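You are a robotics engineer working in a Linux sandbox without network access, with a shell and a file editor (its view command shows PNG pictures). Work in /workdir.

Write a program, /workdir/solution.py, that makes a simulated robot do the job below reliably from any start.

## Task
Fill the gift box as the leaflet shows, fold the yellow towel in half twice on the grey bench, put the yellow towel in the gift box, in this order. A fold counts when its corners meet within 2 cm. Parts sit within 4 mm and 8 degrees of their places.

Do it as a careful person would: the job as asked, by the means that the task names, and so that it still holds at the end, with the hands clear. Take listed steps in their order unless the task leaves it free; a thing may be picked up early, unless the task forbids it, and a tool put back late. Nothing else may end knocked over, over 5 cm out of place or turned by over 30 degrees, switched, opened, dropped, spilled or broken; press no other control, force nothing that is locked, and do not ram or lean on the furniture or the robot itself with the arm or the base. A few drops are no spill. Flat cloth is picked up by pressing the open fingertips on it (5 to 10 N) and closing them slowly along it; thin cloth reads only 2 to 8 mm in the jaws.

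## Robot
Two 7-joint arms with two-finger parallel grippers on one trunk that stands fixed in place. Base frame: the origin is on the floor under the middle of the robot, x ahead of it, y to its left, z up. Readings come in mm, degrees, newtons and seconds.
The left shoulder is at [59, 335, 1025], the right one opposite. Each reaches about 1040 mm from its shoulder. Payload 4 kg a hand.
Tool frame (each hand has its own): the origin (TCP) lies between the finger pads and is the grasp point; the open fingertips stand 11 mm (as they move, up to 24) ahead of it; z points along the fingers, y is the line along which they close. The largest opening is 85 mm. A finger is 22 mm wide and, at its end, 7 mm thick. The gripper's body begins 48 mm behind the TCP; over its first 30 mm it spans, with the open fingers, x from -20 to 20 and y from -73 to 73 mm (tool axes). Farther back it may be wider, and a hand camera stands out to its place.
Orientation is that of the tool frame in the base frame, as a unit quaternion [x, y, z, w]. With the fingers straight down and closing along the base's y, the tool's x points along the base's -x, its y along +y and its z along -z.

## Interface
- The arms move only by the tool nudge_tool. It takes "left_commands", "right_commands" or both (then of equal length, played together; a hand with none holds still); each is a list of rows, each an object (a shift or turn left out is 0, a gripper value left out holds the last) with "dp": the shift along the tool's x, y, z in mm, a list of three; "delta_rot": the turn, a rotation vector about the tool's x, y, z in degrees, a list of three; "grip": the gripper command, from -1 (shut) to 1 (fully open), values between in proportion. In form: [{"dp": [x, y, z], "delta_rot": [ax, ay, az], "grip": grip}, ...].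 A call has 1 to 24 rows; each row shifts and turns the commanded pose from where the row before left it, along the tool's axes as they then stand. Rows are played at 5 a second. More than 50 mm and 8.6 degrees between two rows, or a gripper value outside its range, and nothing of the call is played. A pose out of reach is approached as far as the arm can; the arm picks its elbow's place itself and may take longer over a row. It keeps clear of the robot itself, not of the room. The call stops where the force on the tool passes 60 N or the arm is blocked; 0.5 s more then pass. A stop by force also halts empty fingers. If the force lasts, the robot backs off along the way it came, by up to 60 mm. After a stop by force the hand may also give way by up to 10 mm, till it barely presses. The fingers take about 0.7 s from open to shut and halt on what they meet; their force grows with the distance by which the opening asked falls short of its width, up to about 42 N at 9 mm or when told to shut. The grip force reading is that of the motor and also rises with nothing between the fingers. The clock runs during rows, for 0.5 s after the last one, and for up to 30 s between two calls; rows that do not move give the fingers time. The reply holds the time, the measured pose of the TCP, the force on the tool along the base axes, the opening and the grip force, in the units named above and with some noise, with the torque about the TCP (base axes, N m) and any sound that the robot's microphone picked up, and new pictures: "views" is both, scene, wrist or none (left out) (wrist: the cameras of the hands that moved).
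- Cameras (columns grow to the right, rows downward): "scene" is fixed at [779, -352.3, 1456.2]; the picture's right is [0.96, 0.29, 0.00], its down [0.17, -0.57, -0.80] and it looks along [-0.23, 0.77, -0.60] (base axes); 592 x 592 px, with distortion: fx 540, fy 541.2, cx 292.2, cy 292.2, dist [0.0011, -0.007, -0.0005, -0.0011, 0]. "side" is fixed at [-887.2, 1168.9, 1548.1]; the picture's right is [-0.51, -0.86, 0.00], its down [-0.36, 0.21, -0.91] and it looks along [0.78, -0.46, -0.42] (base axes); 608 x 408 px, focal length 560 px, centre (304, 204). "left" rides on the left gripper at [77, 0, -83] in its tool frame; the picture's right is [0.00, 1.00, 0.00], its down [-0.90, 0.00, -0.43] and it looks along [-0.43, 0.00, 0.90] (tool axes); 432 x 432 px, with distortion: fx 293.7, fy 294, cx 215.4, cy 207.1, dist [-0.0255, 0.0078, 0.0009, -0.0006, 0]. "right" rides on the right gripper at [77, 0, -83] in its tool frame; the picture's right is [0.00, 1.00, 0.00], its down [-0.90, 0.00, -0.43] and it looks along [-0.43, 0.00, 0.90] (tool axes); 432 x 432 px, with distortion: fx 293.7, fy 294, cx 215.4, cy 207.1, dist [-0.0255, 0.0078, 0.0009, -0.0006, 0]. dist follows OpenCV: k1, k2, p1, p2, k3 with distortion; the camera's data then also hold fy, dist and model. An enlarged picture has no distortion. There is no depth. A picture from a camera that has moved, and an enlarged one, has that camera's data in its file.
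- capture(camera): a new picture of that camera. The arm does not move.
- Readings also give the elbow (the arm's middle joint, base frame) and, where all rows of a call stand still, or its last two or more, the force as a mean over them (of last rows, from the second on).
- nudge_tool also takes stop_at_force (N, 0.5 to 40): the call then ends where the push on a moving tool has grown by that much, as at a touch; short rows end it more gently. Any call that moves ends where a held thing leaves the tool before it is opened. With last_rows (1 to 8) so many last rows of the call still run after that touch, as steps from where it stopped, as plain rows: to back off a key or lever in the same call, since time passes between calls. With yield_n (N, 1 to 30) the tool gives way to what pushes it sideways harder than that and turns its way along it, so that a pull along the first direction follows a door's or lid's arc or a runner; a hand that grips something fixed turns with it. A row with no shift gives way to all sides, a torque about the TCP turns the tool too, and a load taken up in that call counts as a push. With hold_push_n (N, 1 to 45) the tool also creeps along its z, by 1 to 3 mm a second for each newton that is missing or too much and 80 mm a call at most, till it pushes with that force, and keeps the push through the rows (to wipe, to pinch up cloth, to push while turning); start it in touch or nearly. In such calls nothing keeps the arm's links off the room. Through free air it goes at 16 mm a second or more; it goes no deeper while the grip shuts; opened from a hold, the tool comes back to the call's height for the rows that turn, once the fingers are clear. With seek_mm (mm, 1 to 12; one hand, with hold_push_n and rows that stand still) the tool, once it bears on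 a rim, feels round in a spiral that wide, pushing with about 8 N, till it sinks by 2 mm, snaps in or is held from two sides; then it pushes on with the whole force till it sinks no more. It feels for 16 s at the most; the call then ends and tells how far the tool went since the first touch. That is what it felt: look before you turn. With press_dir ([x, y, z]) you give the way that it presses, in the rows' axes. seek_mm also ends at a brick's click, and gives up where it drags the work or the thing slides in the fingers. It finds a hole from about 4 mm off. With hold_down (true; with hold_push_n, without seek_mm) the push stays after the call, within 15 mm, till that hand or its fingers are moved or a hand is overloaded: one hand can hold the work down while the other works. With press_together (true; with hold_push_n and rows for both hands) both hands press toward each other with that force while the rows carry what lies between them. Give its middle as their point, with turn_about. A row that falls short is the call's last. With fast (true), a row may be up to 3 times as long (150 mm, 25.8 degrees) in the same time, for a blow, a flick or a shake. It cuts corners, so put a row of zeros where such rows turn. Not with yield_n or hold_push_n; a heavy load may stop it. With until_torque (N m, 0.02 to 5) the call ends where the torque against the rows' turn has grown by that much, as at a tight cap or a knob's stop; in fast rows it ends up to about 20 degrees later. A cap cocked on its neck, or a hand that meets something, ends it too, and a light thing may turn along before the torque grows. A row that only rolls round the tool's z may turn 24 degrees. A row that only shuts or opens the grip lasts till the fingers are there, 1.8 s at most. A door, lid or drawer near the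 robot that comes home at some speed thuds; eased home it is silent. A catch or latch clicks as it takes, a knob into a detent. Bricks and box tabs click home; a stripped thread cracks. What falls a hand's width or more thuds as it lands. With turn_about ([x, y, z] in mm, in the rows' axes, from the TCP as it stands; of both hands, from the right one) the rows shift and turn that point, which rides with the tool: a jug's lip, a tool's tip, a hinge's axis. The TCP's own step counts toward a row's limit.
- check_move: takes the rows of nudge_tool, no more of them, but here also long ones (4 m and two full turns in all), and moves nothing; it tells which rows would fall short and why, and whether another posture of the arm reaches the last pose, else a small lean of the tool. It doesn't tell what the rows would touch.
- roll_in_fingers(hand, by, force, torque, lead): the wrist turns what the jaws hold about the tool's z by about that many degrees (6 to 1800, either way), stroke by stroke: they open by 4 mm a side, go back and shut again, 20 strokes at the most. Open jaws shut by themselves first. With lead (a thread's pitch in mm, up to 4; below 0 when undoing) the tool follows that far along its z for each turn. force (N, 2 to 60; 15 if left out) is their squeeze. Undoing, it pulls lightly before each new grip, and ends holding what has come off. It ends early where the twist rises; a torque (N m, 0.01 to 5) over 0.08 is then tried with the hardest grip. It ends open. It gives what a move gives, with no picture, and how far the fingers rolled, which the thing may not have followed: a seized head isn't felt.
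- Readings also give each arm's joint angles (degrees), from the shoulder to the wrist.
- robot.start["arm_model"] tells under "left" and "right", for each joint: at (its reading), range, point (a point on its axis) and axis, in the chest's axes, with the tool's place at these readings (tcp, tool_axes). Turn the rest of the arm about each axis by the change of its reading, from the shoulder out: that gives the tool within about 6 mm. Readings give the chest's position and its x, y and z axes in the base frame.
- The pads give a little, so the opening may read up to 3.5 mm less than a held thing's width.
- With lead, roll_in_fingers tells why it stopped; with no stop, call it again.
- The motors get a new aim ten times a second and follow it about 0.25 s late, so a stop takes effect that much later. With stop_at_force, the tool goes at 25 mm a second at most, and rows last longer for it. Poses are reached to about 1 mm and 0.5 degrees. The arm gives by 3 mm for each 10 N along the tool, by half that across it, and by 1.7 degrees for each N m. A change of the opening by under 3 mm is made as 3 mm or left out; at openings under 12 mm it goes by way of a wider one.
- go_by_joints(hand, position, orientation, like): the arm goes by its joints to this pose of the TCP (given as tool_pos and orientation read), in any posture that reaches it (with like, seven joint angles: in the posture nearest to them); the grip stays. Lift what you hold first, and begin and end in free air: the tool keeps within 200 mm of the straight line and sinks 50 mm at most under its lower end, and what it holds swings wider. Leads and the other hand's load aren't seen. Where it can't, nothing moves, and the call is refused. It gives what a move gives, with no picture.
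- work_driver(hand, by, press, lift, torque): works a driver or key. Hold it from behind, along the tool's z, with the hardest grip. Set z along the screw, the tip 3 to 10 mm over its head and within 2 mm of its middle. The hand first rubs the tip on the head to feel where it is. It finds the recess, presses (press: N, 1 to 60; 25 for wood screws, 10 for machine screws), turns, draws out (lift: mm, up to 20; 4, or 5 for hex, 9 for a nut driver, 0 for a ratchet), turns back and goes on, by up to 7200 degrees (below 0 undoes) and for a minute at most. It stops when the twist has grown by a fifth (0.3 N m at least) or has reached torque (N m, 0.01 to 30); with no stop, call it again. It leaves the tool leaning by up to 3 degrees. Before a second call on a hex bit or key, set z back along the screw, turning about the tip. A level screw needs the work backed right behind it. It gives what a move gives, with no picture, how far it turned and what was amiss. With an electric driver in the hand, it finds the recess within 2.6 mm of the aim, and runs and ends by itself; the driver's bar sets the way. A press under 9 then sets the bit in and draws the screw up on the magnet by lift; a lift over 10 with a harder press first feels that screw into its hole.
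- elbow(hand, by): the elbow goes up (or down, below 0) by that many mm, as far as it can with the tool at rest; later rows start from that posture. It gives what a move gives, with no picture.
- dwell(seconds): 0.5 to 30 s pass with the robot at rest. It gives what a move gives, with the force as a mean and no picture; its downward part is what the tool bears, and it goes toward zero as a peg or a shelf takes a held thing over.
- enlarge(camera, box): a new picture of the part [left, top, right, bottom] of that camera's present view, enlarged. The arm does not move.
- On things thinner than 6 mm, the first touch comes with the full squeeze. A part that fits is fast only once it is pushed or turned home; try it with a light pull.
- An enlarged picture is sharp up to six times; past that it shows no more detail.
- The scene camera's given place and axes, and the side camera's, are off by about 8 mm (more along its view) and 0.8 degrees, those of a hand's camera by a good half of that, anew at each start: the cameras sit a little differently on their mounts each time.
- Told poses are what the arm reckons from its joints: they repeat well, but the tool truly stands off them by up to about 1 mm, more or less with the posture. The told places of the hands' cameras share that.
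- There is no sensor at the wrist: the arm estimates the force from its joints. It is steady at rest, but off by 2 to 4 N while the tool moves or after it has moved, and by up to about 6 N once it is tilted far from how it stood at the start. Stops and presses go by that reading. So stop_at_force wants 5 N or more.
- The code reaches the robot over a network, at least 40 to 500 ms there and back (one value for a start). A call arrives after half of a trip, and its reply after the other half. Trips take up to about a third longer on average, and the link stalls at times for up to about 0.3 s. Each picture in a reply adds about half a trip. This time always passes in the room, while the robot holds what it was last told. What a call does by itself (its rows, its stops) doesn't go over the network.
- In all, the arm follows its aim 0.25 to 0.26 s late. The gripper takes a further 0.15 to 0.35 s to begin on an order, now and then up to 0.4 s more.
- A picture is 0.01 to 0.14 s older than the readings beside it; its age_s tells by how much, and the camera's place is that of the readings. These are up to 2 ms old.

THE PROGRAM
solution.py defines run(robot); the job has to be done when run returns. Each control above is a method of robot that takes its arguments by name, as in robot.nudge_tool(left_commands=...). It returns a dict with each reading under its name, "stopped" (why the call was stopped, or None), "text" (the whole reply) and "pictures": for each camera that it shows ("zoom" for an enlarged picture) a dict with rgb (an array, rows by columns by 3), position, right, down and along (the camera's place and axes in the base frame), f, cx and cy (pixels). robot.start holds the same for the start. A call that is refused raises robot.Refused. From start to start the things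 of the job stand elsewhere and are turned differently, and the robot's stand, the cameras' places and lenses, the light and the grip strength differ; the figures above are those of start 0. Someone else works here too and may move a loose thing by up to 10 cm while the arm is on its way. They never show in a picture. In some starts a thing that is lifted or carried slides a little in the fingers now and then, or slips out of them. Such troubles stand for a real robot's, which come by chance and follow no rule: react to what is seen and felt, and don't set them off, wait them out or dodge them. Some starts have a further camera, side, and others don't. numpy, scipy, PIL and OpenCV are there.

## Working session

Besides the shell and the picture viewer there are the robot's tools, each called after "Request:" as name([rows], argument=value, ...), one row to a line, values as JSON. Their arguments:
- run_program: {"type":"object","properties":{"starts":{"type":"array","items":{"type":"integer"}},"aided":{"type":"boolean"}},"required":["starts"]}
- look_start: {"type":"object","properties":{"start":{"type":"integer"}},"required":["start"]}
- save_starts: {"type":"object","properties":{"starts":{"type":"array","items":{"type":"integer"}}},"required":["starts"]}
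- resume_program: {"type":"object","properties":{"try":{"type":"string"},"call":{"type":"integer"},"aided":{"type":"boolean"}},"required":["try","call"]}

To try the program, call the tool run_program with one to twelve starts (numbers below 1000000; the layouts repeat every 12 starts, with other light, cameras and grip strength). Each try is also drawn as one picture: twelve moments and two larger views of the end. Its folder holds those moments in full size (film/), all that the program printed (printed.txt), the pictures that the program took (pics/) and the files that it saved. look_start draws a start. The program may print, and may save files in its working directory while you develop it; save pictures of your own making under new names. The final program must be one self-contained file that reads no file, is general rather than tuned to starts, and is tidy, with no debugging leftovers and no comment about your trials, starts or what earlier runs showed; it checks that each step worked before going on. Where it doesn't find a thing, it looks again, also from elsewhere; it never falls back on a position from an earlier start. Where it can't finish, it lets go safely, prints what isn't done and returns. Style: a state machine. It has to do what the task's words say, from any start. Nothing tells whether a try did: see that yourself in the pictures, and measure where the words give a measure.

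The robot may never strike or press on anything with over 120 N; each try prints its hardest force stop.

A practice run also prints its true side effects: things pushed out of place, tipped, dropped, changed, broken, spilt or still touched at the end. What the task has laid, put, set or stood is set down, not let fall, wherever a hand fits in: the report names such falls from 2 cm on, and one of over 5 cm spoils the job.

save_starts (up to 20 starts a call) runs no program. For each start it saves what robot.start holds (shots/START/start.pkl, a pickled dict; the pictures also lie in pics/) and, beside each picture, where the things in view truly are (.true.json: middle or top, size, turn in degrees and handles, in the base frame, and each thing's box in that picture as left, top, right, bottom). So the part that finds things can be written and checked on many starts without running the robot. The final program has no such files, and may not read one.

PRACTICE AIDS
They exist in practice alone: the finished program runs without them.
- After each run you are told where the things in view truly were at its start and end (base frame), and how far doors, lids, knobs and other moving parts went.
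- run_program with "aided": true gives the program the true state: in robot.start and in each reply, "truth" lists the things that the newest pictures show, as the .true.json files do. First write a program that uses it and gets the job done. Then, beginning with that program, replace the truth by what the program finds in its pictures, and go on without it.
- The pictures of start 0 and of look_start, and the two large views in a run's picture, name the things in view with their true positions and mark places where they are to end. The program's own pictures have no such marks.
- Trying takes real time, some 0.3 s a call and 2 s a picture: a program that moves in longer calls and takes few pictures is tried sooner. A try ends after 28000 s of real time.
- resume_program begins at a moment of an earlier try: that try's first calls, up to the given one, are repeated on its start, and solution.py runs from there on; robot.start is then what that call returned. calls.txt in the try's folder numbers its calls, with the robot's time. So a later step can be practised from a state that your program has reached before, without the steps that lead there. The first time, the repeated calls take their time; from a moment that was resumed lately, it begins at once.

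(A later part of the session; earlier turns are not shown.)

```bash
cd /workdir; ls; ls dev; wc -l dev/*.py
```

```text
__pycache__
dev
old
pics
runs
shots
solution.py
start0
v
cl
d_exp.py
d_rec.py
e20.py
e21.py
fake.py
lg
lib.py
m_cloth.py
m_geo.py
m_kin.py
m_out.py
m_rig.py
mk
mont.py
pk
t_f.py
t_lay.py
t_ne.py
t_p.py
   19 dev/d_exp.py
   40 dev/d_rec.py
   18 dev/e20.py
   22 dev/e21.py
   36 dev/fake.py
    7 dev/lib.py
  232 dev/m_cloth.py
  106 dev/m_geo.py
  100 dev/m_kin.py
   89 dev/m_out.py
  204 dev/m_rig.py
   15 dev/mont.py
   14 dev/t_f.py
   10 dev/t_lay.py
   21 dev/t_ne.py
   12 dev/t_p.py
  945 total
```

```bash
cd /workdir/dev; cat m_geo.py m_kin.py m_rig.py
```

```text
import math

import cv2
import numpy as np
from scipy import ndimage, optimize
from scipy.spatial.transform import Rotation

UP = np.array([0.0, 0.0, 1.0])


# ---------------------------------------------------------------- geometry

def norm(v):
    return float(np.linalg.norm(v))


def unit(v):
    v = np.asarray(v, float)
    return v / (np.linalg.norm(v, axis=-1, keepdims=True) + 1e-12)


def level(v):
    """The horizontal part of a vector."""
    return np.array([v[0], v[1], 0.0])


def at_height(p, z):
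    return np.array([p[0], p[1], z], float)


def heading(deg):
    return np.array([math.cos(math.radians(deg)), math.sin(math.radians(deg)), 0.0])


def azimuth(v):
    return math.degrees(math.atan2(v[1], v[0]))


def wrap(deg):
    return (deg + 180.0) % 360.0 - 180.0


def from_rotvec(rad):
    return cv2.Rodrigues(np.asarray(rad, float))[0]


def to_rotvec(R):
    return Rotation.from_matrix(R).as_rotvec()


def turn(axis, deg):
    return from_rotvec(unit(axis) * math.radians(deg))


def angle_between(a, b):
    return math.degrees(math.acos(np.clip(unit(a) @ unit(b), -1, 1)))


def turn_between(Ra, Rb):
    return math.degrees(math.acos(np.clip((np.trace(Ra.T @ Rb) - 1) / 2, -1, 1)))


def frame(z, x):
    """The axes (as columns) with this z and with x as near as can be to the given one."""
    z = unit(z)
    x = unit(np.asarray(x, float) - z * (z @ x))
    return np.column_stack([x, np.cross(z, x), z])


def tool_down(camera_side, lean=0.0, towards=None):
    """Fingers down, the camera on the side with this azimuth; the fingers then lean by `lean` degrees."""
    R = frame(-UP, heading(camera_side))
    return turn(np.cross(heading(camera_side if towards is None else towards), UP), lean) @ R


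class Pose:
    """A rigid placement: a position in mm and axes as columns."""

    def __init__(self, p, R=None):
        self.p = np.array(p, float)
        self.R = np.eye(3) if R is None else np.array(R, float)

    def __mul__(self, other):
        return Pose(self.p + self.R @ other.p, self.R @ other.R)

    def inverse(self):
        return Pose(-self.R.T @ self.p, self.R.T)

    def apply(self, points):
        return np.asarray(points, float) @ self.R.T + self.p

    def local(self, points):
        return (np.asarray(points, float) - self.p) @ self.R

    def shifted(self, d):
        return Pose(self.p + d, self.R)

    def backed(self, mm):
        return Pose(self.p - mm * self.R[:, 2], self.R)

    def nudged(self, x):
        """Shifted by x[:3] (mm) and turned about its own origin by x[3:] (rad), in the outer axes."""
        return Pose(self.p + x[:3], from_rotvec(x[3:6]) @ self.R)

    def towards(self, other, t):
        return Pose(self.p + t * (other.p - self.p), self.R @ from_rotvec(t * to_rotvec(self.R.T @ other.R)))


# ---------------------------------------------------------------- arm kinematics

def turns_about(axis, rad):
    """A stack of rotation matrices about the y (1) or z (2) axis."""
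    c, s = np.cos(rad), np.sin(rad)
    i, j = (0, 1) if axis == 2 else (2, 0)
    R = np.zeros(np.shape(rad) + (3, 3))
    R[..., axis, axis] = 1
    R[..., i, i], R[..., i, j], R[..., j, i], R[..., j, j] = c, -s, s, c
    return R


class Kinematics:
    """The arm as a ball shoulder, an elbow and a ball wrist; good to a few degrees."""

    SWIVELS = np.radians(np.arange(-80, 81, 10))

    def __init__(self, model, chest):
        point, axis, tcp = chest.apply(model["point"]), np.array(model["axis"]) @ chest.R.T, chest.apply(model["tcp"])
        self.facing = chest.R
        self.shoulder = at_height(point[0], point[1][2])
        self.upper, self.fore = norm(point[3] - self.shoulder), norm(point[5] - point[3])
        self.hand = norm(tcp - point[5])
        self.sign = np.ones(7)
        self.sign[0::2] = np.sign([axis[0][2], axis[2] @ (point[3] - point[1]),
                                   axis[4] @ (point[5] - point[3]), axis[6] @ (tcp - point[5])])
        self.low, self.high = np.array(model["range"], float).T

    def span(self, pose):
        """How far the wrist is from the shoulder."""
        return norm(pose.backed(self.hand).p - self.shoulder)

    def postures(self, pose):
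        """Joint angles, elbow places and swivel angles of the postures that reach the pose."""
        wrist = pose.p - self.hand * pose.R[:, 2]
        span = norm(wrist - self.shoulder)
        if not 230 < span < self.upper + self.fore - 8:
            return np.zeros((0, 7)), np.zeros((0, 3)), np.zeros(0)
        line = (wrist - self.shoulder) / span
        above = unit(UP - line * line[2])
        along = (span ** 2 + self.upper ** 2 - self.fore ** 2) / (2 * span)
        out = np.outer(np.cos(self.SWIVELS), above) + np.outer(np.sin(self.SWIVELS), np.cross(line, above))
        elbow = self.shoulder + along * line + math.sqrt(self.upper ** 2 - along ** 2) * out
        a, b = unit(elbow - self.shoulder) @ self.facing, unit(wrist - elbow) @ self.facing
        found = []
        for back in (1, -1):
            q1, q2 = np.arctan2(back * a[:, 1], back * a[:, 0]), back * np.arccos(a[:, 2])
            R = turns_about(2, q1) @ turns_about(1, q2)
            f = np.einsum("nji,nj->ni", R, b)
            q3, q4 = np.arctan2(f[:, 1], f[:, 0]), np.arccos(f[:, 2])
            R = R @ turns_about(2, q3) @ turns_about(1, q4)
            W = R.transpose(0, 2, 1) @ self.facing.T @ (pose.R * [-1, -1, 1])
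            for flip in (1, -1):
                q5 = np.arctan2(flip * W[:, 1, 2], flip * W[:, 0, 2])
                q6 = flip * np.arccos(np.clip(W[:, 2, 2], -1, 1))
                q7 = np.arctan2(flip * W[:, 2, 1], -flip * W[:, 2, 0])
                found.append(np.degrees(np.column_stack([q1, q2, q3, q4, q5, q6, q7])) * self.sign)
        return np.vstack(found), np.tile(elbow, (4, 1)), np.tile(np.degrees(self.SWIVELS), 4)

    def slack(self, q):
        return np.minimum(q - self.low, self.high - q).min(axis=-1)

    def strain(self, q, swivel):
        """Low for postures with the elbow up and the joints far from their ends."""
        return (np.abs(swivel) * 0.5 + 0.15 * np.abs(q[:, 2]) + 0.1 * np.abs(q[:, 4]) + 0.05 * np.abs(q[:, 6])
                + 3 * np.maximum(0, 18 - self.slack(q)))

    def follow(self, poses, near=None, bound=False):
        """The best unbroken run of postures through the poses, as (strain, joint angles); None if there is none.

        It begins preferably near the given joint angles or, if `bound`, right at them."""
        cost = runs = None
        for pose in poses:
            q, elbow, swivel = self.postures(pose)
            ok = (self.slack(q) > 5) & (elbow[:, 2] > self.shoulder[2] - 60)
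            if not ok.any():
                return None
            q, own = q[ok], self.strain(q[ok], swivel[ok]) / len(poses)
            if runs is None:
                jump = 0.0 if near is None else np.abs(q - near).max(axis=1)
                cost = own + np.where(bound & (jump > 35), np.inf, 0.3 * jump)
                runs = q[:, None]
                continue
            jump = np.abs(q[:, None] - runs[None, :, -1]).max(axis=2)
            total = cost[None] + np.where(jump < 50, 0.1 * jump, np.inf)
            best = total.argmin(axis=1)
            cost = total.min(axis=1) + own
            runs = np.concatenate([runs[best], q[:, None]], axis=1)
        return (float(cost.min()), runs[cost.argmin()]) if np.isfinite(cost.min()) else None

    def skeleton(self, q):
        """The shoulder, elbow and wrist, and the tool's pose, at these joint angles."""
        R, points = self.facing, [self.shoulder]
        for i, a in enumerate(np.radians(np.asarray(q) * self.sign)):
            R = R @ turns_about(1 if i % 2 else 2, a)
            if i % 2:
                points.append(points[-1] + R[:, 2] * (self.upper, self.fore, self.hand)[i // 2])
        return np.array(points[:3]), Pose(points[3], R * [-1, -1, 1])


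# ---------------------------------------------------------------- cameras

class View:
    """One picture with its camera."""

    def __init__(self, picture, camera, base, mount, tool=None):
        self.camera, self.rgb, self.tool = camera, np.ascontiguousarray(picture["rgb"]), tool
        axes = np.column_stack([picture["right"], picture["down"], picture["along"]])
        self.told, self.mount = base * Pose(picture["position"], Rotation.from_matrix(axes).as_matrix()), mount
        self.f = np.array([picture["f"], picture.get("fy", picture["f"])], float)
        self.c = np.array([picture["cx"], picture["cy"]], float)
        self.dist = np.array(picture.get("dist", np.zeros(5)), float)
        self.size = np.array(self.rgb.shape[1::-1])
        self.cache = {}

    @property
    def pose(self):
        return self.told * Pose(self.mount[:3], from_rotvec(self.mount[3:]))

    def bend(self, n):
        k1, k2, p1, p2, k3 = self.dist
        x, y = n[..., 0], n[..., 1]
        r2 = np.minimum(x * x + y * y, 2.0)
        k = 1 + r2 * (k1 + r2 * (k2 + r2 * k3))
        return np.stack([x * k + 2 * p1 * x * y + p2 * (r2 + 2 * x * x),
                         y * k + p1 * (r2 + 2 * y * y) + 2 * p2 * x * y], axis=-1)

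    def project(self, points, pose=None):
        q = (pose or self.pose).local(points)
        n = q[..., :2] / np.maximum(q[..., 2:], 1.0)
        return (self.bend(n) if self.dist.any() else n) * self.f + self.c

    def rays(self, pixels):
        seen = (np.asarray(pixels, float) - self.c) / self.f
        n = seen.copy()
        for _ in range(3):
            n += seen - self.bend(n)
        return unit(np.concatenate([n, np.ones(n.shape[:-1] + (1,))], axis=-1) @ self.pose.R.T)

    def on_level(self, pixels, z):
        rays, eye = self.rays(pixels), self.pose.p
        return eye + rays * ((z - eye[2]) / np.minimum(rays[..., 2], -1e-3))[..., None]

    def inside(self, pixels, margin=0.0):
        return ((pixels >= margin) & (pixels <= self.size - 1 - margin)).all(axis=-1)

    def pixels_per_mm(self, point):
        return self.f[0] / max(self.pose.local(point)[2], 1.0)


# ---------------------------------------------------------------- the robot

class Trouble(Exception):
    """A step did not work; the message says what was seen or felt."""


class Arm:
    def __init__(self, rig, name):
        self.rig, self.name = rig, name
        self.kin = Kinematics(rig.robot.start["arm_model"][name], rig.base * Pose(rig.readings["chest position"]))
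        self.aim = self.pose
        self.opening = 85.0

    def read(self, what):
        return np.array(self.rig.readings[f"{self.name}_{what}"], float)

    @property
    def pose(self):
        return self.rig.base * Pose(self.read("tool_pos"), Rotation.from_quat(self.read("orientation")).as_matrix())

    @property
    def joints(self):
        return self.read("joint angles")

    @property
    def width(self):
        return float(self.read("width"))

    @property
    def force(self):
        return self.rig.base.R @ self.read("force")


class Rig:
    """The robot's controls in the bench's frame: x along its front edge, y away from the robot, z up from its top."""

    def __init__(self, robot, bench):
        self.robot, self.readings, self.base = robot, dict(robot.start), bench.inverse()
        self.left, self.right = Arm(self, "left"), Arm(self, "right")
        self.mounts = {name: np.zeros(6) for name in ("left", "right", "scene", "side")}
        self.lenses = {name: View(p, name, self.base, self.mounts[name]) for name, p in robot.start["pictures"].items()}

    def call(self, control, **arguments):
        reply = getattr(self.robot, control)(**arguments)
        self.readings.update(reply)
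        return reply

    def rows(self, paths, speed, spin):
        """Rows that take each arm through its poses, all arms in step; also the pose after each row."""
        rows, poses = {arm: [] for arm in paths}, {arm: [arm.aim] for arm in paths}
        for goals in zip(*paths.values()):
            legs = {arm: (poses[arm][-1], goal) for arm, goal in zip(paths, goals)}
            count = max(max(norm(b.p - a.p) * 5 / speed, turn_between(a.R, b.R) * 5 / spin) for a, b in legs.values())
            count = max(1, math.ceil(count - 1e-6))
            for arm, (a, b) in legs.items():
                for i in range(count):
                    poses[arm].append(a.towards(b, (i + 1) / count) if i + 1 < count else b)
                    step = poses[arm][-2].inverse() * poses[arm][-1]
                    rows[arm].append({"dp": step.p.tolist(), "delta_rot": np.degrees(to_rotvec(step.R)).tolist()})
        return rows, poses

    def move(self, paths, speed=240.0, spin=41.0, opening=None, **options):
        """Moves the arms along straight legs ({arm: [poses]}, mm/s, deg/s); returns why it stopped, or None."""
        rows, poses = self.rows(paths, speed, spin)
        if opening is not None:
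            for arm in paths:
                rows[arm][0]["grip"], arm.opening = grip_command(opening), opening
        total = len(next(iter(rows.values())))
        size = math.ceil(total / math.ceil(total / 24))
        for i in range(0, total, size):
            reply = self.call("nudge_tool", **{f"{a.name}_commands": rows[a][i:i + size] for a in paths}, **options)
            astray = False
            for arm in paths:
                arm.aim = poses[arm][min(i + size, total)]
                if norm(arm.pose.p - arm.aim.p) > 12 or turn_between(arm.pose.R, arm.aim.R) > 5:
                    astray = True
            if reply["stopped"] or astray:
                for arm in paths:
                    arm.aim = arm.pose
                return reply["stopped"] or "fell short"
        return None

    def swing(self, arm, pose, like):
        """Goes to a pose in free air by the joints."""
        told = self.base.inverse() * pose
        reply = self.call("go_by_joints", hand=arm.name, position=told.p.tolist(),
                          orientation=Rotation.from_matrix(told.R).as_quat().tolist(), like=[float(a) for a in like])
        arm.aim = arm.pose if reply["stopped"] else pose
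        return reply["stopped"]

    def go(self, paths, **options):
        """A move that has to come to its end."""
        why = self.move(paths, **options)
        if why:
            raise Trouble(f"a move was cut short ({why})")

    def travel(self, arm, goal, then=(), opening=None):
        """Goes through free air to the goal, in a posture from which the poses after it can be followed."""
        ahead = densely([goal, *then])
        best = arm.kin.follow(ahead, arm.joints)
        if best is None:
            raise Trouble(f"the {arm.name} arm cannot reach the place")
        straight = arm.kin.follow(densely([arm.aim, goal]) + ahead[1:], arm.joints, bound=True)
        if straight and np.abs(straight[1][-1] - best[1][-1]).max() < 60:
            if not self.move({arm: [goal]}, opening=opening):
                return
        if self.swing(arm, goal, best[1][0]):
            raise Trouble(f"the {arm.name} arm was stopped on its way")
        if opening is not None and opening != arm.opening:
            self.grip([arm], opening)

    def grip(self, arms, *openings, **options):
        """Sets the fingers to each of the openings in turn."""
        rows = [{"grip": grip_command(mm)} for mm in openings]
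        for arm in arms:
            arm.opening = openings[-1]
        return self.call("nudge_tool", **{f"{arm.name}_commands": rows for arm in arms}, **options)["stopped"]

    def tool_of(self, camera):
        return getattr(self, camera).pose if camera in ("left", "right") else None

    def look(self, camera):
        picture = self.call("capture", camera=camera)["pictures"][camera]
        self.lenses[camera] = View(picture, camera, self.base, self.mounts[camera], self.tool_of(camera))
        return self.lenses[camera]

    def look_at(self, camera, point, radius):
        """An enlarged picture of the ball with this centre and radius."""
        lens = self.lenses[camera]
        pose = lens.pose if self.tool_of(camera) is None else self.tool_of(camera) * HAND_CAMERA
        middle, side = lens.project(point, pose), 2 * radius * lens.f[0] / max(pose.local(point)[2], 30.0)
        side = float(np.clip(side, lens.size.min() / 6, lens.size.min()))
        corner = np.clip(middle - side / 2, 0, lens.size - side)
        box = [int(v) for v in (*corner, *(corner + side))]
        picture = self.call("enlarge", camera=camera, box=box)["pictures"]["zoom"]
        return View(picture, camera, self.base, self.mounts[camera], self.tool_of(camera))


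HAND_CAMERA = Pose([77.0, 0.0, -83.0], frame([-0.431, 0.0, 0.902], [0.0, 1.0, 0.0]))


def densely(poses):
    """The path through the poses, in steps that the arm's postures can be followed along."""
    path = [poses[0]]
    for a, b in zip(poses, poses[1:]):
        count = math.ceil(max(norm(b.p - a.p) / 70, turn_between(a.R, b.R) / 18, 0.5))
        path += [a.towards(b, (i + 1) / count) for i in range(count)]
    return path


def grip_command(mm):
    return float(np.clip(mm / 42.5 - 1, -1, 1))
```

```bash
cd /workdir/dev; cat m_out.py m_cloth.py e21.py d_exp.py d_rec.py
```

```text
# ---------------------------------------------------------------- seeing the towel

def balanced(view):
    """The picture as floats, with the colour cast taken out."""
    if "balanced" not in view.cache:
        rgb = cv2.GaussianBlur(view.rgb, (0, 0), 0.7).astype(np.float32)
        total = rgb.sum(axis=2) + 20
        grey = rgb[((rgb.max(axis=2) - rgb.min(axis=2)) / total < 0.07) & (total > 200) & (rgb.max(axis=2) < 250)]
        if len(grey) > 500:
            cast = np.median(grey / grey.mean(axis=1, keepdims=True), axis=0)
            rgb /= cast
        view.cache["balanced"] = rgb
    return view.cache["balanced"]


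def towel_mask(view):
    r, g, b = np.moveaxis(balanced(view), 2, 0)
    depth, hue = (g - b) / (g + 15), (g - b) / np.maximum(r - b, 1.0)
    sure = (depth > 0.5) & (hue > 0.55) & (hue < 1.4)
    likely = sure | ((depth > 0.2) & (hue > 0.68) & (hue < 1.4))
    likely |= (depth > 0.17) & (hue > 0.55) & (hue < 1.4) & (ndimage.distance_transform_edt(~ndimage.binary_opening(likely)) < 6)
    labels, n = ndimage.label(cv2.morphologyEx(likely.astype(np.uint8), cv2.MORPH_OPEN, np.ones((3, 3))))
    votes = np.bincount(labels[sure & (labels > 0)], minlength=2)
    if votes.max() < 60:
        raise Trouble("the towel is not in view")
    return ndimage.binary_fill_holes(labels == votes.argmax())


def contour(mask):
    return max(cv2.findContours(mask.astype(np.uint8), cv2.RETR_EXTERNAL, cv2.CHAIN_APPROX_NONE)[0], key=len)[:, 0].astype(float)


def resample(points, step):
    closed = np.vstack([points, points[:1]])
    s = np.concatenate([[0], np.cumsum(np.linalg.norm(np.diff(closed, axis=0), axis=1))])
    t = np.arange(0, s[-1], step)
    return np.column_stack([np.interp(t, s, closed[:, i]) for i in range(points.shape[1])])


def outline(view, z):
    points = view.on_level(ndimage.gaussian_filter1d(contour(towel_mask(view)), 1.2, axis=0, mode="wrap"), z)
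    if cv2.contourArea(points[:, :2].astype(np.float32), oriented=True) < 0:
        points = points[::-1]
    return resample(points, 2.0)


class Tip:
    """A convex corner of an outline, with the two edges that leave it."""

    def __init__(self, ring, i):
        self.edges, self.runs, self.paths, middles, self.bend = [], [], [], [], 0.0
        for way in (1, -1):
            path = ring[(i + way * np.arange(min(170, len(ring) // 2))) % len(ring)]
            near = path[3:17]
            d = np.linalg.svd(near - near.mean(axis=0))[2][0]
            d = d * np.sign(d @ (near[-1] - near[0]))
            self.bend = max(self.bend, np.abs((near - near.mean(axis=0)) @ np.cross(UP, d)).max())
            n = 17
            while n < len(path):
                chord = unit(path[n] - path[3])
                if np.abs((path[3:n] - path[3]) @ np.cross(UP, chord)).max() > 2.0 + 0.05 * n:
                    break
                n += 1
            self.edges.append(d), self.runs.append(2.0 * max(n - 3, 10)), self.paths.append(path), middles.append(near.mean(axis=0))
        self.angle = angle_between(*self.edges)
        t = np.linalg.lstsq(np.column_stack([self.edges[0], -self.edges[1]]), middles[1] - middles[0], rcond=None)[0]
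        self.p = middles[0] + t[0] * self.edges[0]
        self.blunt = norm(self.p - ring[i])
        if self.blunt > 5:
            self.p = ring[i]
        self.inward = unit(unit(self.paths[0][14] - self.p) + unit(self.paths[1][14] - self.p))
        self.flaw = abs(self.angle - 90) / 12 + max(0, self.blunt - 2.5) / 2 + max(0, self.bend - 0.8) / 1.0


def tips(ring):
    ahead, behind = unit(np.roll(ring, -8, axis=0) - ring), unit(ring - np.roll(ring, 8, axis=0))
    bend = np.degrees(np.arctan2(np.cross(behind, ahead)[:, 2], (behind * ahead).sum(axis=1)))
    peaks = np.flatnonzero((bend == ndimage.maximum_filter1d(bend, 13, mode="wrap")) & (bend > 45))
    return [Tip(ring, i) for i in peaks]


def near_end(ring):
    """The tips at the left and the right end of the side of the outline that faces the robot."""
    front = [t for t in tips(ring) if t.p[1] < ring[:, 1].min() + 110]
    if not front:
        return None, None
    return min(front, key=lambda t: 0.7 * t.p[1] + t.p[0]), min(front, key=lambda t: 0.7 * t.p[1] - t.p[0])


# ---------------------------------------------------------------- handling the towel

SHORT, LONG = 280.0, 420.0
ALONG, AWAY = heading(0), heading(90)


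def finger_reach(opening):
    """How far the fingertips stand ahead of the tool's origin."""
    return 24 - 13 * (opening / 85) ** 2.6


def fingertip(R):
    """The lowest edge of the shut fingertips, in the tool's frame."""
    return np.array([np.clip(-63 * R[2, 0], -11, 11), 0.0, 24.0])


def touching(arm, touch, R, about=None, span=706.0):
    """The pose with the fingertips at `touch`, leaned from R about the axis no more than the arm's reach demands."""
    about = np.cross(level(touch - arm.kin.shoulder), UP) if about is None else about
    for lean in sorted(range(-85, 86), key=abs):
        leaned = turn(about, lean) @ R
        pose = Pose(touch - leaned @ fingertip(leaned), leaned)
        if leaned[2, 2] < 0 and 285 < arm.kin.span(pose) < span:
            return pose
    raise Trouble(f"the {arm.name} hand cannot reach the towel")


class Pinch:
    """Where and how a hand takes up cloth: the pose at the touch, the opening, and its drift per mm of closing."""

    def __init__(self, pose, opening, drift=np.zeros(3)):
        self.pose, self.opening, self.drift = pose, opening, drift

    @classmethod
    def at_corner(cls, arm, corner, inward, camera_side, lean=0.0):
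        R = tool_down(camera_side, lean)
        pose = touching(arm, at_height(corner + 16 * inward, 0), R, R[:, 1], 712)
        return cls(pose, 48.0, R[:, 1] * np.clip(1.41 * R[:, 1] @ inward, -1, 1) * 0.42)


class Cloth:
    """Both hands' work on the towel, in the free lane between the board and the box."""

    def __init__(self, rig, middle):
        self.rig, self.left, self.right, self.middle = rig, rig.left, rig.right, middle

    def spot(self, x, y, z):
        return np.array([self.middle + x, y, z], float)

    def grasp(self, arm):
        return arm.aim.apply(fingertip(arm.aim.R))

    def holding(self, *arms):
        if any(arm.width < 1.3 for arm in arms):
            raise Trouble("the towel slipped from the fingers")

    def stand_by(self):
        """The right hand waits before the bench and looks along its top."""
        pose = Pose(self.spot(130, -110, 80), tool_down(112, 86))
        if norm(self.right.aim.p - pose.p) > 5:
            self.rig.travel(self.right, pose.shifted(90 * UP), [pose], opening=85.0)
            self.rig.go({self.right: [pose]})

    def survey(self, x=0.0, y=110.0, z=4.0):
        self.rig.travel(self.left, Pose(self.spot(x, y, 300), tool_down(90, 18)), opening=85.0)
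        return outline(self.rig.look("left"), z)

    def pinch(self, pinches, push=7.0, clear=18.0):
        rig = self.rig
        for arm, pinch in pinches.items():
            rig.travel(arm, pinch.pose.shifted((clear + 60) * UP), [pinch.pose], opening=pinch.opening)
        rig.go({arm: [pinch.pose.shifted(clear * UP)] for arm, pinch in pinches.items()})
        rows = {}
        for arm, pinch in pinches.items():
            rig.move({arm: [pinch.pose.backed(finger_reach(pinch.opening) - 24).shifted(-3 * UP)]}, speed=25, stop_at_force=5)
            openings = [*np.linspace(pinch.opening, 12, 7), 0.0]
            rows[f"{arm.name}_commands"] = [
                {"grip": grip_command(b), "dp": (pinch.pose.R.T @ pinch.drift * (a - max(b, 6)) + [0, 0, 0.01]).tolist()}
                for a, b in zip(openings, openings[1:])] + [{}] * 3
        rig.call("nudge_tool", **rows, hold_push_n=push)
        for arm in pinches:
            arm.aim, arm.opening = arm.pose, 0.0
            note('PINCH', arm.name, 'w', arm.width, self.grasp(arm).round(), near_corner(rig, self.grasp(arm)))  #D
        self.holding(*pinches)

    def let_go(self, *arms):
        self.rig.grip(arms, 50.0)
        self.rig.move({arm: [arm.aim.shifted(90 * UP)] for arm in arms})

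    def one_hand(self, way, speed=200.0):
        """The left hand carries what it holds through (x, y, z, lean)."""
        self.rig.go({self.left: [touching(self.left, self.spot(x, y, z), tool_down(80, lean)) for x, y, z, lean in way]}, speed=speed)
        self.holding(self.left)

    def two_hands(self, left_x, right_x, way, speed=180.0, facing=90.0):
        """Both hands carry the towel through (y, z, left lean, right lean), their cameras turned inward by `facing`."""
        left = [touching(self.left, self.spot(left_x, y, z), tool_down(90 - facing, lean, 90), ALONG, 710) for y, z, lean, _ in way]
        right = [touching(self.right, self.spot(right_x, y, z), tool_down(90 + facing, lean, 98), heading(8), 712) for y, z, _, lean in way]
        self.rig.go({self.left: left, self.right: right}, speed=speed)
        self.holding(self.left, self.right)

    def hanging_length(self):
        """How far the towel hangs down from the left hand, as the right hand's camera sees it."""
        top, view = self.grasp(self.left), self.rig.look("right")
        ahead = unit(level(top - view.pose.p))
        try:
            rays = view.rays(contour(towel_mask(view)))
        except Trouble:
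            return None
        return top[2] - view.pose.p[2] - (rays[:, 2] / np.abs(rays @ ahead)).min() * ((top - view.pose.p) @ ahead)

    def lift_and_trail(self):
        """Lifts the pinched towel clear and lays its lowest end towards the robot; returns its hanging length."""
        self.rig.go({self.left: [self.left.aim.shifted(120 * UP)]})
        self.one_hand([(0, 110, 330, 15), (0, 80, 535, 30)])
        length = self.hanging_length()
        if length is None or length < 370:
            self.one_hand([(0, 80, 400, 20)])
            length = self.hanging_length() or 200.0
        note('HANG', length, 'true', self.grasp(self.left)[2] - corners(self.rig)[:, 2].min(), near_corner(self.rig, self.grasp(self.left)))  #D
        length = min(length, 500.0)
        self.one_hand([(0, 30, length + 15, 25), (0, 80, length - 15, 22), (0, 150, length - 55, 18), (0, 260, length - 130, 15)], 150.0)
        return length

    def pile_up(self):
        self.one_hand([(0, 300, max(self.grasp(self.left)[2] - 110, 60), 10), (0, 295, 55, 10)])
        self.let_go(self.left)

    def set_down(self):
        """Lowers whatever the hands hold into the lane and lets go."""
        held = [arm for arm in (self.left, self.right) if arm.opening == 0 and arm.width > 1.3]
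        for arm in (self.left, self.right):
            if arm not in held and arm.aim.p[1] > -40 and arm.aim.p[2] < 150:
                self.let_go(arm)
        if self.right not in held:
            self.stand_by()
        if held:
            ways = {}
            for arm in held:
                x = 0 if len(held) == 1 else 100 if arm is self.right else -100
                high = max(self.grasp(arm)[2], 60)
                ways[arm] = [touching(arm, self.spot(x, y, z), tool_down(90)) for y, z in ((130, high), (230, 50))]
            if self.left not in held:
                self.rig.travel(self.left, Pose(self.spot(-220, 110, 300), tool_down(90, 18)))
            self.rig.move(ways, speed=150.0)
            self.let_go(*held)

    def free_tips(self, ring):
        return [t for t in tips(ring) if 5 < t.p[1] < 330 and t.angle < 140]

    def pinch_left(self, tip, low=20.0, high=160.0, lean=0.0):
        side = np.clip(wrap(azimuth(tip.inward) - 90) + 90, low, high)
        return {self.left: Pinch.at_corner(self.left, tip.p, tip.inward, side, lean)}

    def pinch_right(self, tip):
        return {self.right: Pinch.at_corner(self.right, tip.p, tip.inward, np.clip(azimuth(tip.inward), 95, 122))}

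    def take_heap(self, ring):
        touch = at_height(0.6 * ring.mean(axis=0) + 0.4 * ring[np.argmin(ring[:, 1])], 0)
        R = tool_down(90)
        self.pinch({self.left: Pinch(touching(self.left, touch, R, R[:, 1]), 56.0)}, clear=60.0)

    def take_with_right(self, tip):
        self.rig.go({self.left: [Pose(self.spot(-230, 130, 300), tool_down(90, 18))]})
        self.pinch(self.pinch_right(tip))

    def trail_sideways(self):
        """The right hand lifts the towel by a corner and lays its lowest end towards the left."""
        way = [(self.grasp(self.right) + 100 * UP, 130)] + [(self.spot(x, 120, z), 170) for x, z in ((0, 330), (-40, 510), (40, 430), (165, 290))]
        self.rig.go({self.right: [touching(self.right, p, tool_down(side, 40, 103)) for p, side in way]}, speed=180.0)
        self.holding(self.right)

    def take_free_end(self):
        """The left hand takes the end that lies farthest from the right hand; returns the length of cloth between them."""
        held = self.grasp(self.right)
        found = [t for t in self.free_tips(self.survey(-70, 130)) if t.p[0] < held[0] - 110]
        self.tell(found)  #D
        if not found:
            raise Trouble("no end of the towel lies free")
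        tip = max(found, key=lambda t: norm(level(t.p - held)) - 8 * min(t.flaw, 4))
        self.pinch(self.pinch_left(tip, -30, 70))
        return held[2] + norm(level(self.grasp(self.left) - held)) - 70

    def tell(self, found):  #D
        held = self.grasp(self.right)  #D
        note('TIPS', ' '.join(f'({t.p[0]:.0f},{t.p[1]:.0f} f{t.flaw:.1f} a{t.angle:.0f} d{norm(t.p - held):.0f} {near_corner(self.rig, t.p)})' for t in found))  #D

    def tauten(self, most):
        """Draws the left hand away from the right one until the cloth pulls or they are `most` apart; returns how far."""
        apart = self.grasp(self.left) - self.grasp(self.right)
        if norm(apart) < most - 4:
            why = self.rig.move({self.left: [self.left.aim.shifted(unit(apart) * (most - norm(apart)))]}, speed=22.0, stop_at_force=5)
            note('TAUT', norm(apart), norm(self.grasp(self.left) - self.grasp(self.right)), why and why[:30], self.left.force, self.right.force, self.left.width, self.right.width)  #D
            if why:
                self.rig.move({self.left: [self.left.aim.shifted(-10 * unit(apart))]})
        self.holding(self.left, self.right)
        return norm(self.grasp(self.left) - self.grasp(self.right))

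    def spread(self, width):
        """Stretches the towel between the hands, lays its hanging corners towards the robot and frees the left hand."""
        self.rig.go({self.left: [self.left.aim.shifted(60 * UP)]})
        self.two_hands(165 - width, 165, [(90, 340, 0, 45)])
        width = self.tauten(470)
        note('STRETCHED', corners(self.rig).round())  #D
        self.two_hands(135 - width, 135, [(50, 265, 0, 40), (110, 220, 0, 45)], 150.0)
        self.two_hands(175 - width, 175, [(250, 125, 0, 55)], 150.0, facing=20)
        self.rig.go({self.left: [touching(self.left, self.spot(max(200 - width, -170), 280, 90), tool_down(70))]}, speed=150.0)
        self.let_go(self.left)

    def next_corner(self):
        """The corner that shares a short hem with the one in the right hand, or else the cleanest; and its distance."""
        held = self.grasp(self.right)
        found = [t for t in self.free_tips(self.survey(-40)) if t.p[1] < held[1] - 70 and norm(level(t.p - held)) > 110]
        self.tell(found)  #D
        if not found:
            raise Trouble("no corner of the towel lies free")
        tip = min(found, key=lambda t: min(t.flaw, 5) + 3.5 * (norm(t.p - held) > SHORT + 5))
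        return tip, norm(tip.p - held)

    def lay_flat(self):
        """Wipes the towel, held by a short hem, over the bench's edge and lays it down with the other hem in front."""
        half = min(norm(self.grasp(self.left) - self.grasp(self.right)), SHORT - 30) / 2
        self.rig.go({arm: [arm.aim.shifted(50 * UP)] for arm in (self.left, self.right)})
        self.two_hands(-half, half, [(130, 240, 0, 45), (70, 450, 15, 45)], facing=20)
        half = self.tauten(SHORT - 22) / 2
        self.two_hands(-half, half, [(-60, 450, 15, 40)], facing=20)
        note('HUNG', corners(self.rig).round())  #D
        self.two_hands(-half, half, [(-60, 290, 10, 30), (90, 255, 15, 35), (210, 245, 20, 55), (270, 190, 15, 65),
                                     (265, 110, 5, 65), (190, 35, 0, 45)], 150.0, facing=20)
        self.let_go(self.left, self.right)
def run(robot):
    rig = Rig(robot, BENCH); s = Cloth(rig, true_middle(rig)); note('MIDDLE', s.middle)
    state = 'heap'
    while robot.clock < 215:
        try:
            s.stand_by(); ring = s.survey(); found = s.free_tips(ring); s.tell([t for t in found if t.p[1] < 170]); note('STATE', state, corners(rig).round())
            a, b = near_end(ring); wide = norm(a.p - b.p) if a else 0
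            if state == 'flat' and wide > 268 and max(a.flaw, b.flaw) < 2: note('SUCCESS', wide); return
            if state == 'flat' and wide > 170 and b.p[1] < 150:
                s.pinch({**s.pinch_left(a, 60, 100), **s.pinch_right(b)}); s.lay_flat(); continue
            reach = [t for t in found if t.p[1] < 165 and t.p[0] > -90]
            if state == 'heap' or not reach:
                state = 'laid'; s.take_heap(ring); s.lift_and_trail(); s.pile_up(); continue
            state = 'laid'
            s.take_with_right(min(reach, key=lambda t: min(t.flaw, 4) * 15 + t.p[1])); s.trail_sideways()
            s.spread(s.take_free_end())
            tip, d = s.next_corner()
            if d > SHORT + 5:
                rig.go({s.right: [touching(s.right, s.spot(110, 250, 50), tool_down(150))]}); s.let_go(s.right); continue
            s.pinch(s.pinch_left(tip, 140, 150, -15)); s.lay_flat(); state = 'flat'
        except (Trouble, robot.Refused) as e:
            note('TROUBLE', e); s.set_down()

BENCH = Pose(510 * heading(45) + 740 * UP, turn(UP, -45))
def truth(rig, name, key='centre'):
    for t in rig.readings.get('truth', []):
        if t['name'] == name and key in t: return t
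def corners(rig):
    t = truth(rig, 'yellow towel')
    return None if t is None else rig.base.apply(t['own_corners'])
def near_corner(rig, p):
    C = corners(rig)
    if C is None: return None
    i = int(np.argmin(np.linalg.norm(C - p, axis=1))); return f'c{i}{(C[i] - p).round().astype(int).tolist()}'
def true_rect(rig, t):
    P = rig.base * Pose(t.get('centre', t.get('top')), turn(UP, t['yaw']))
    return P.apply([[a * t['size'][0] / 2, b * t['size'][1] / 2, 0] for a, b in ((-1, -1), (1, -1), (1, 1), (-1, 1))])
def true_middle(rig):
    b = true_rect(rig, truth(rig, 'gift box'))[:, 0].min(); k = truth(rig, 'keepsake board')
    k = true_rect(rig, k)[:, 0].max() if k else b - 410
    return max((b + k) / 2, b - 200)


import pickle, time as _time, traceback
class Recorder:
    def __init__(s, robot):
        s._r, s.start, s.Refused, s.log, s.n = robot, robot.start, robot.Refused, [], 0
        s.log.append(('start', {}, s.strip(robot.start))); s.t0 = _time.time()
        s.f = open('log.txt', 'w'); s.clock = 0
    def strip(s, r):
        r = dict(r); r['pictures'] = {k: {a: b for a, b in p.items() if a != 'rgb'} for k, p in r.get('pictures', {}).items()}
        return r
    def note(s, *a):
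        s.f.write(f'[{s.n} {s.clock:.1f}] ' + ' '.join(str(np.round(x, 1).tolist()) if isinstance(x, (np.ndarray, float)) else str(x) for x in a) + '\n'); s.f.flush()
    def __getattr__(s, name):
        def f(**kw):
            t = _time.time()
            try: r = getattr(s._r, name)(**kw)
            except s.Refused as e:
                s.note('REFUSED', name, str(e)[:300]); raise
            s.n += 1; s.clock = r.get('clock', s.clock)
            s.log.append((name, kw, s.strip(r)))
            hands = [h for h in ('left', 'right') if h + '_commands' in kw or kw.get('hand') == h]
            msg = ' '.join(f"{h[0]}{r[h+'_tool_pos']} w{r[h+'_width']} F{r[h+'_force']} J{[round(a) for a in r[h+'_joint angles']]}" for h in hands if h + '_tool_pos' in r)
            opt = {k: v for k, v in kw.items() if not k.endswith('commands') and k not in ('position', 'orientation', 'like', 'hand')}
            s.note('  .', name[:5], opt or '', msg, r['stopped'] or '', r.get('sound', '') or '', f'({_time.time()-t:.0f}s)')
            odd = [l for l in r['text'].split('\n') if not l.startswith(('clock', 'left_', 'right_', 'chest', 'taken')) and 'joints allow' not in l and 'times; it' not in l and l != r['stopped']]
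            if odd: s.note('  !', odd)
            return r
        return f
    def save(s):
        s.note('real', _time.time() - s.t0)
        pickle.dump(s.log, open('log.pkl', 'wb'))
note = None
def run(robot, _run=run):
    global note
    rec = Recorder(robot); note = rec.note
    try: _run(rec)
    except Exception:
        rec.note(traceback.format_exc()); print(traceback.format_exc()[-80:])
    finally: rec.save()
```

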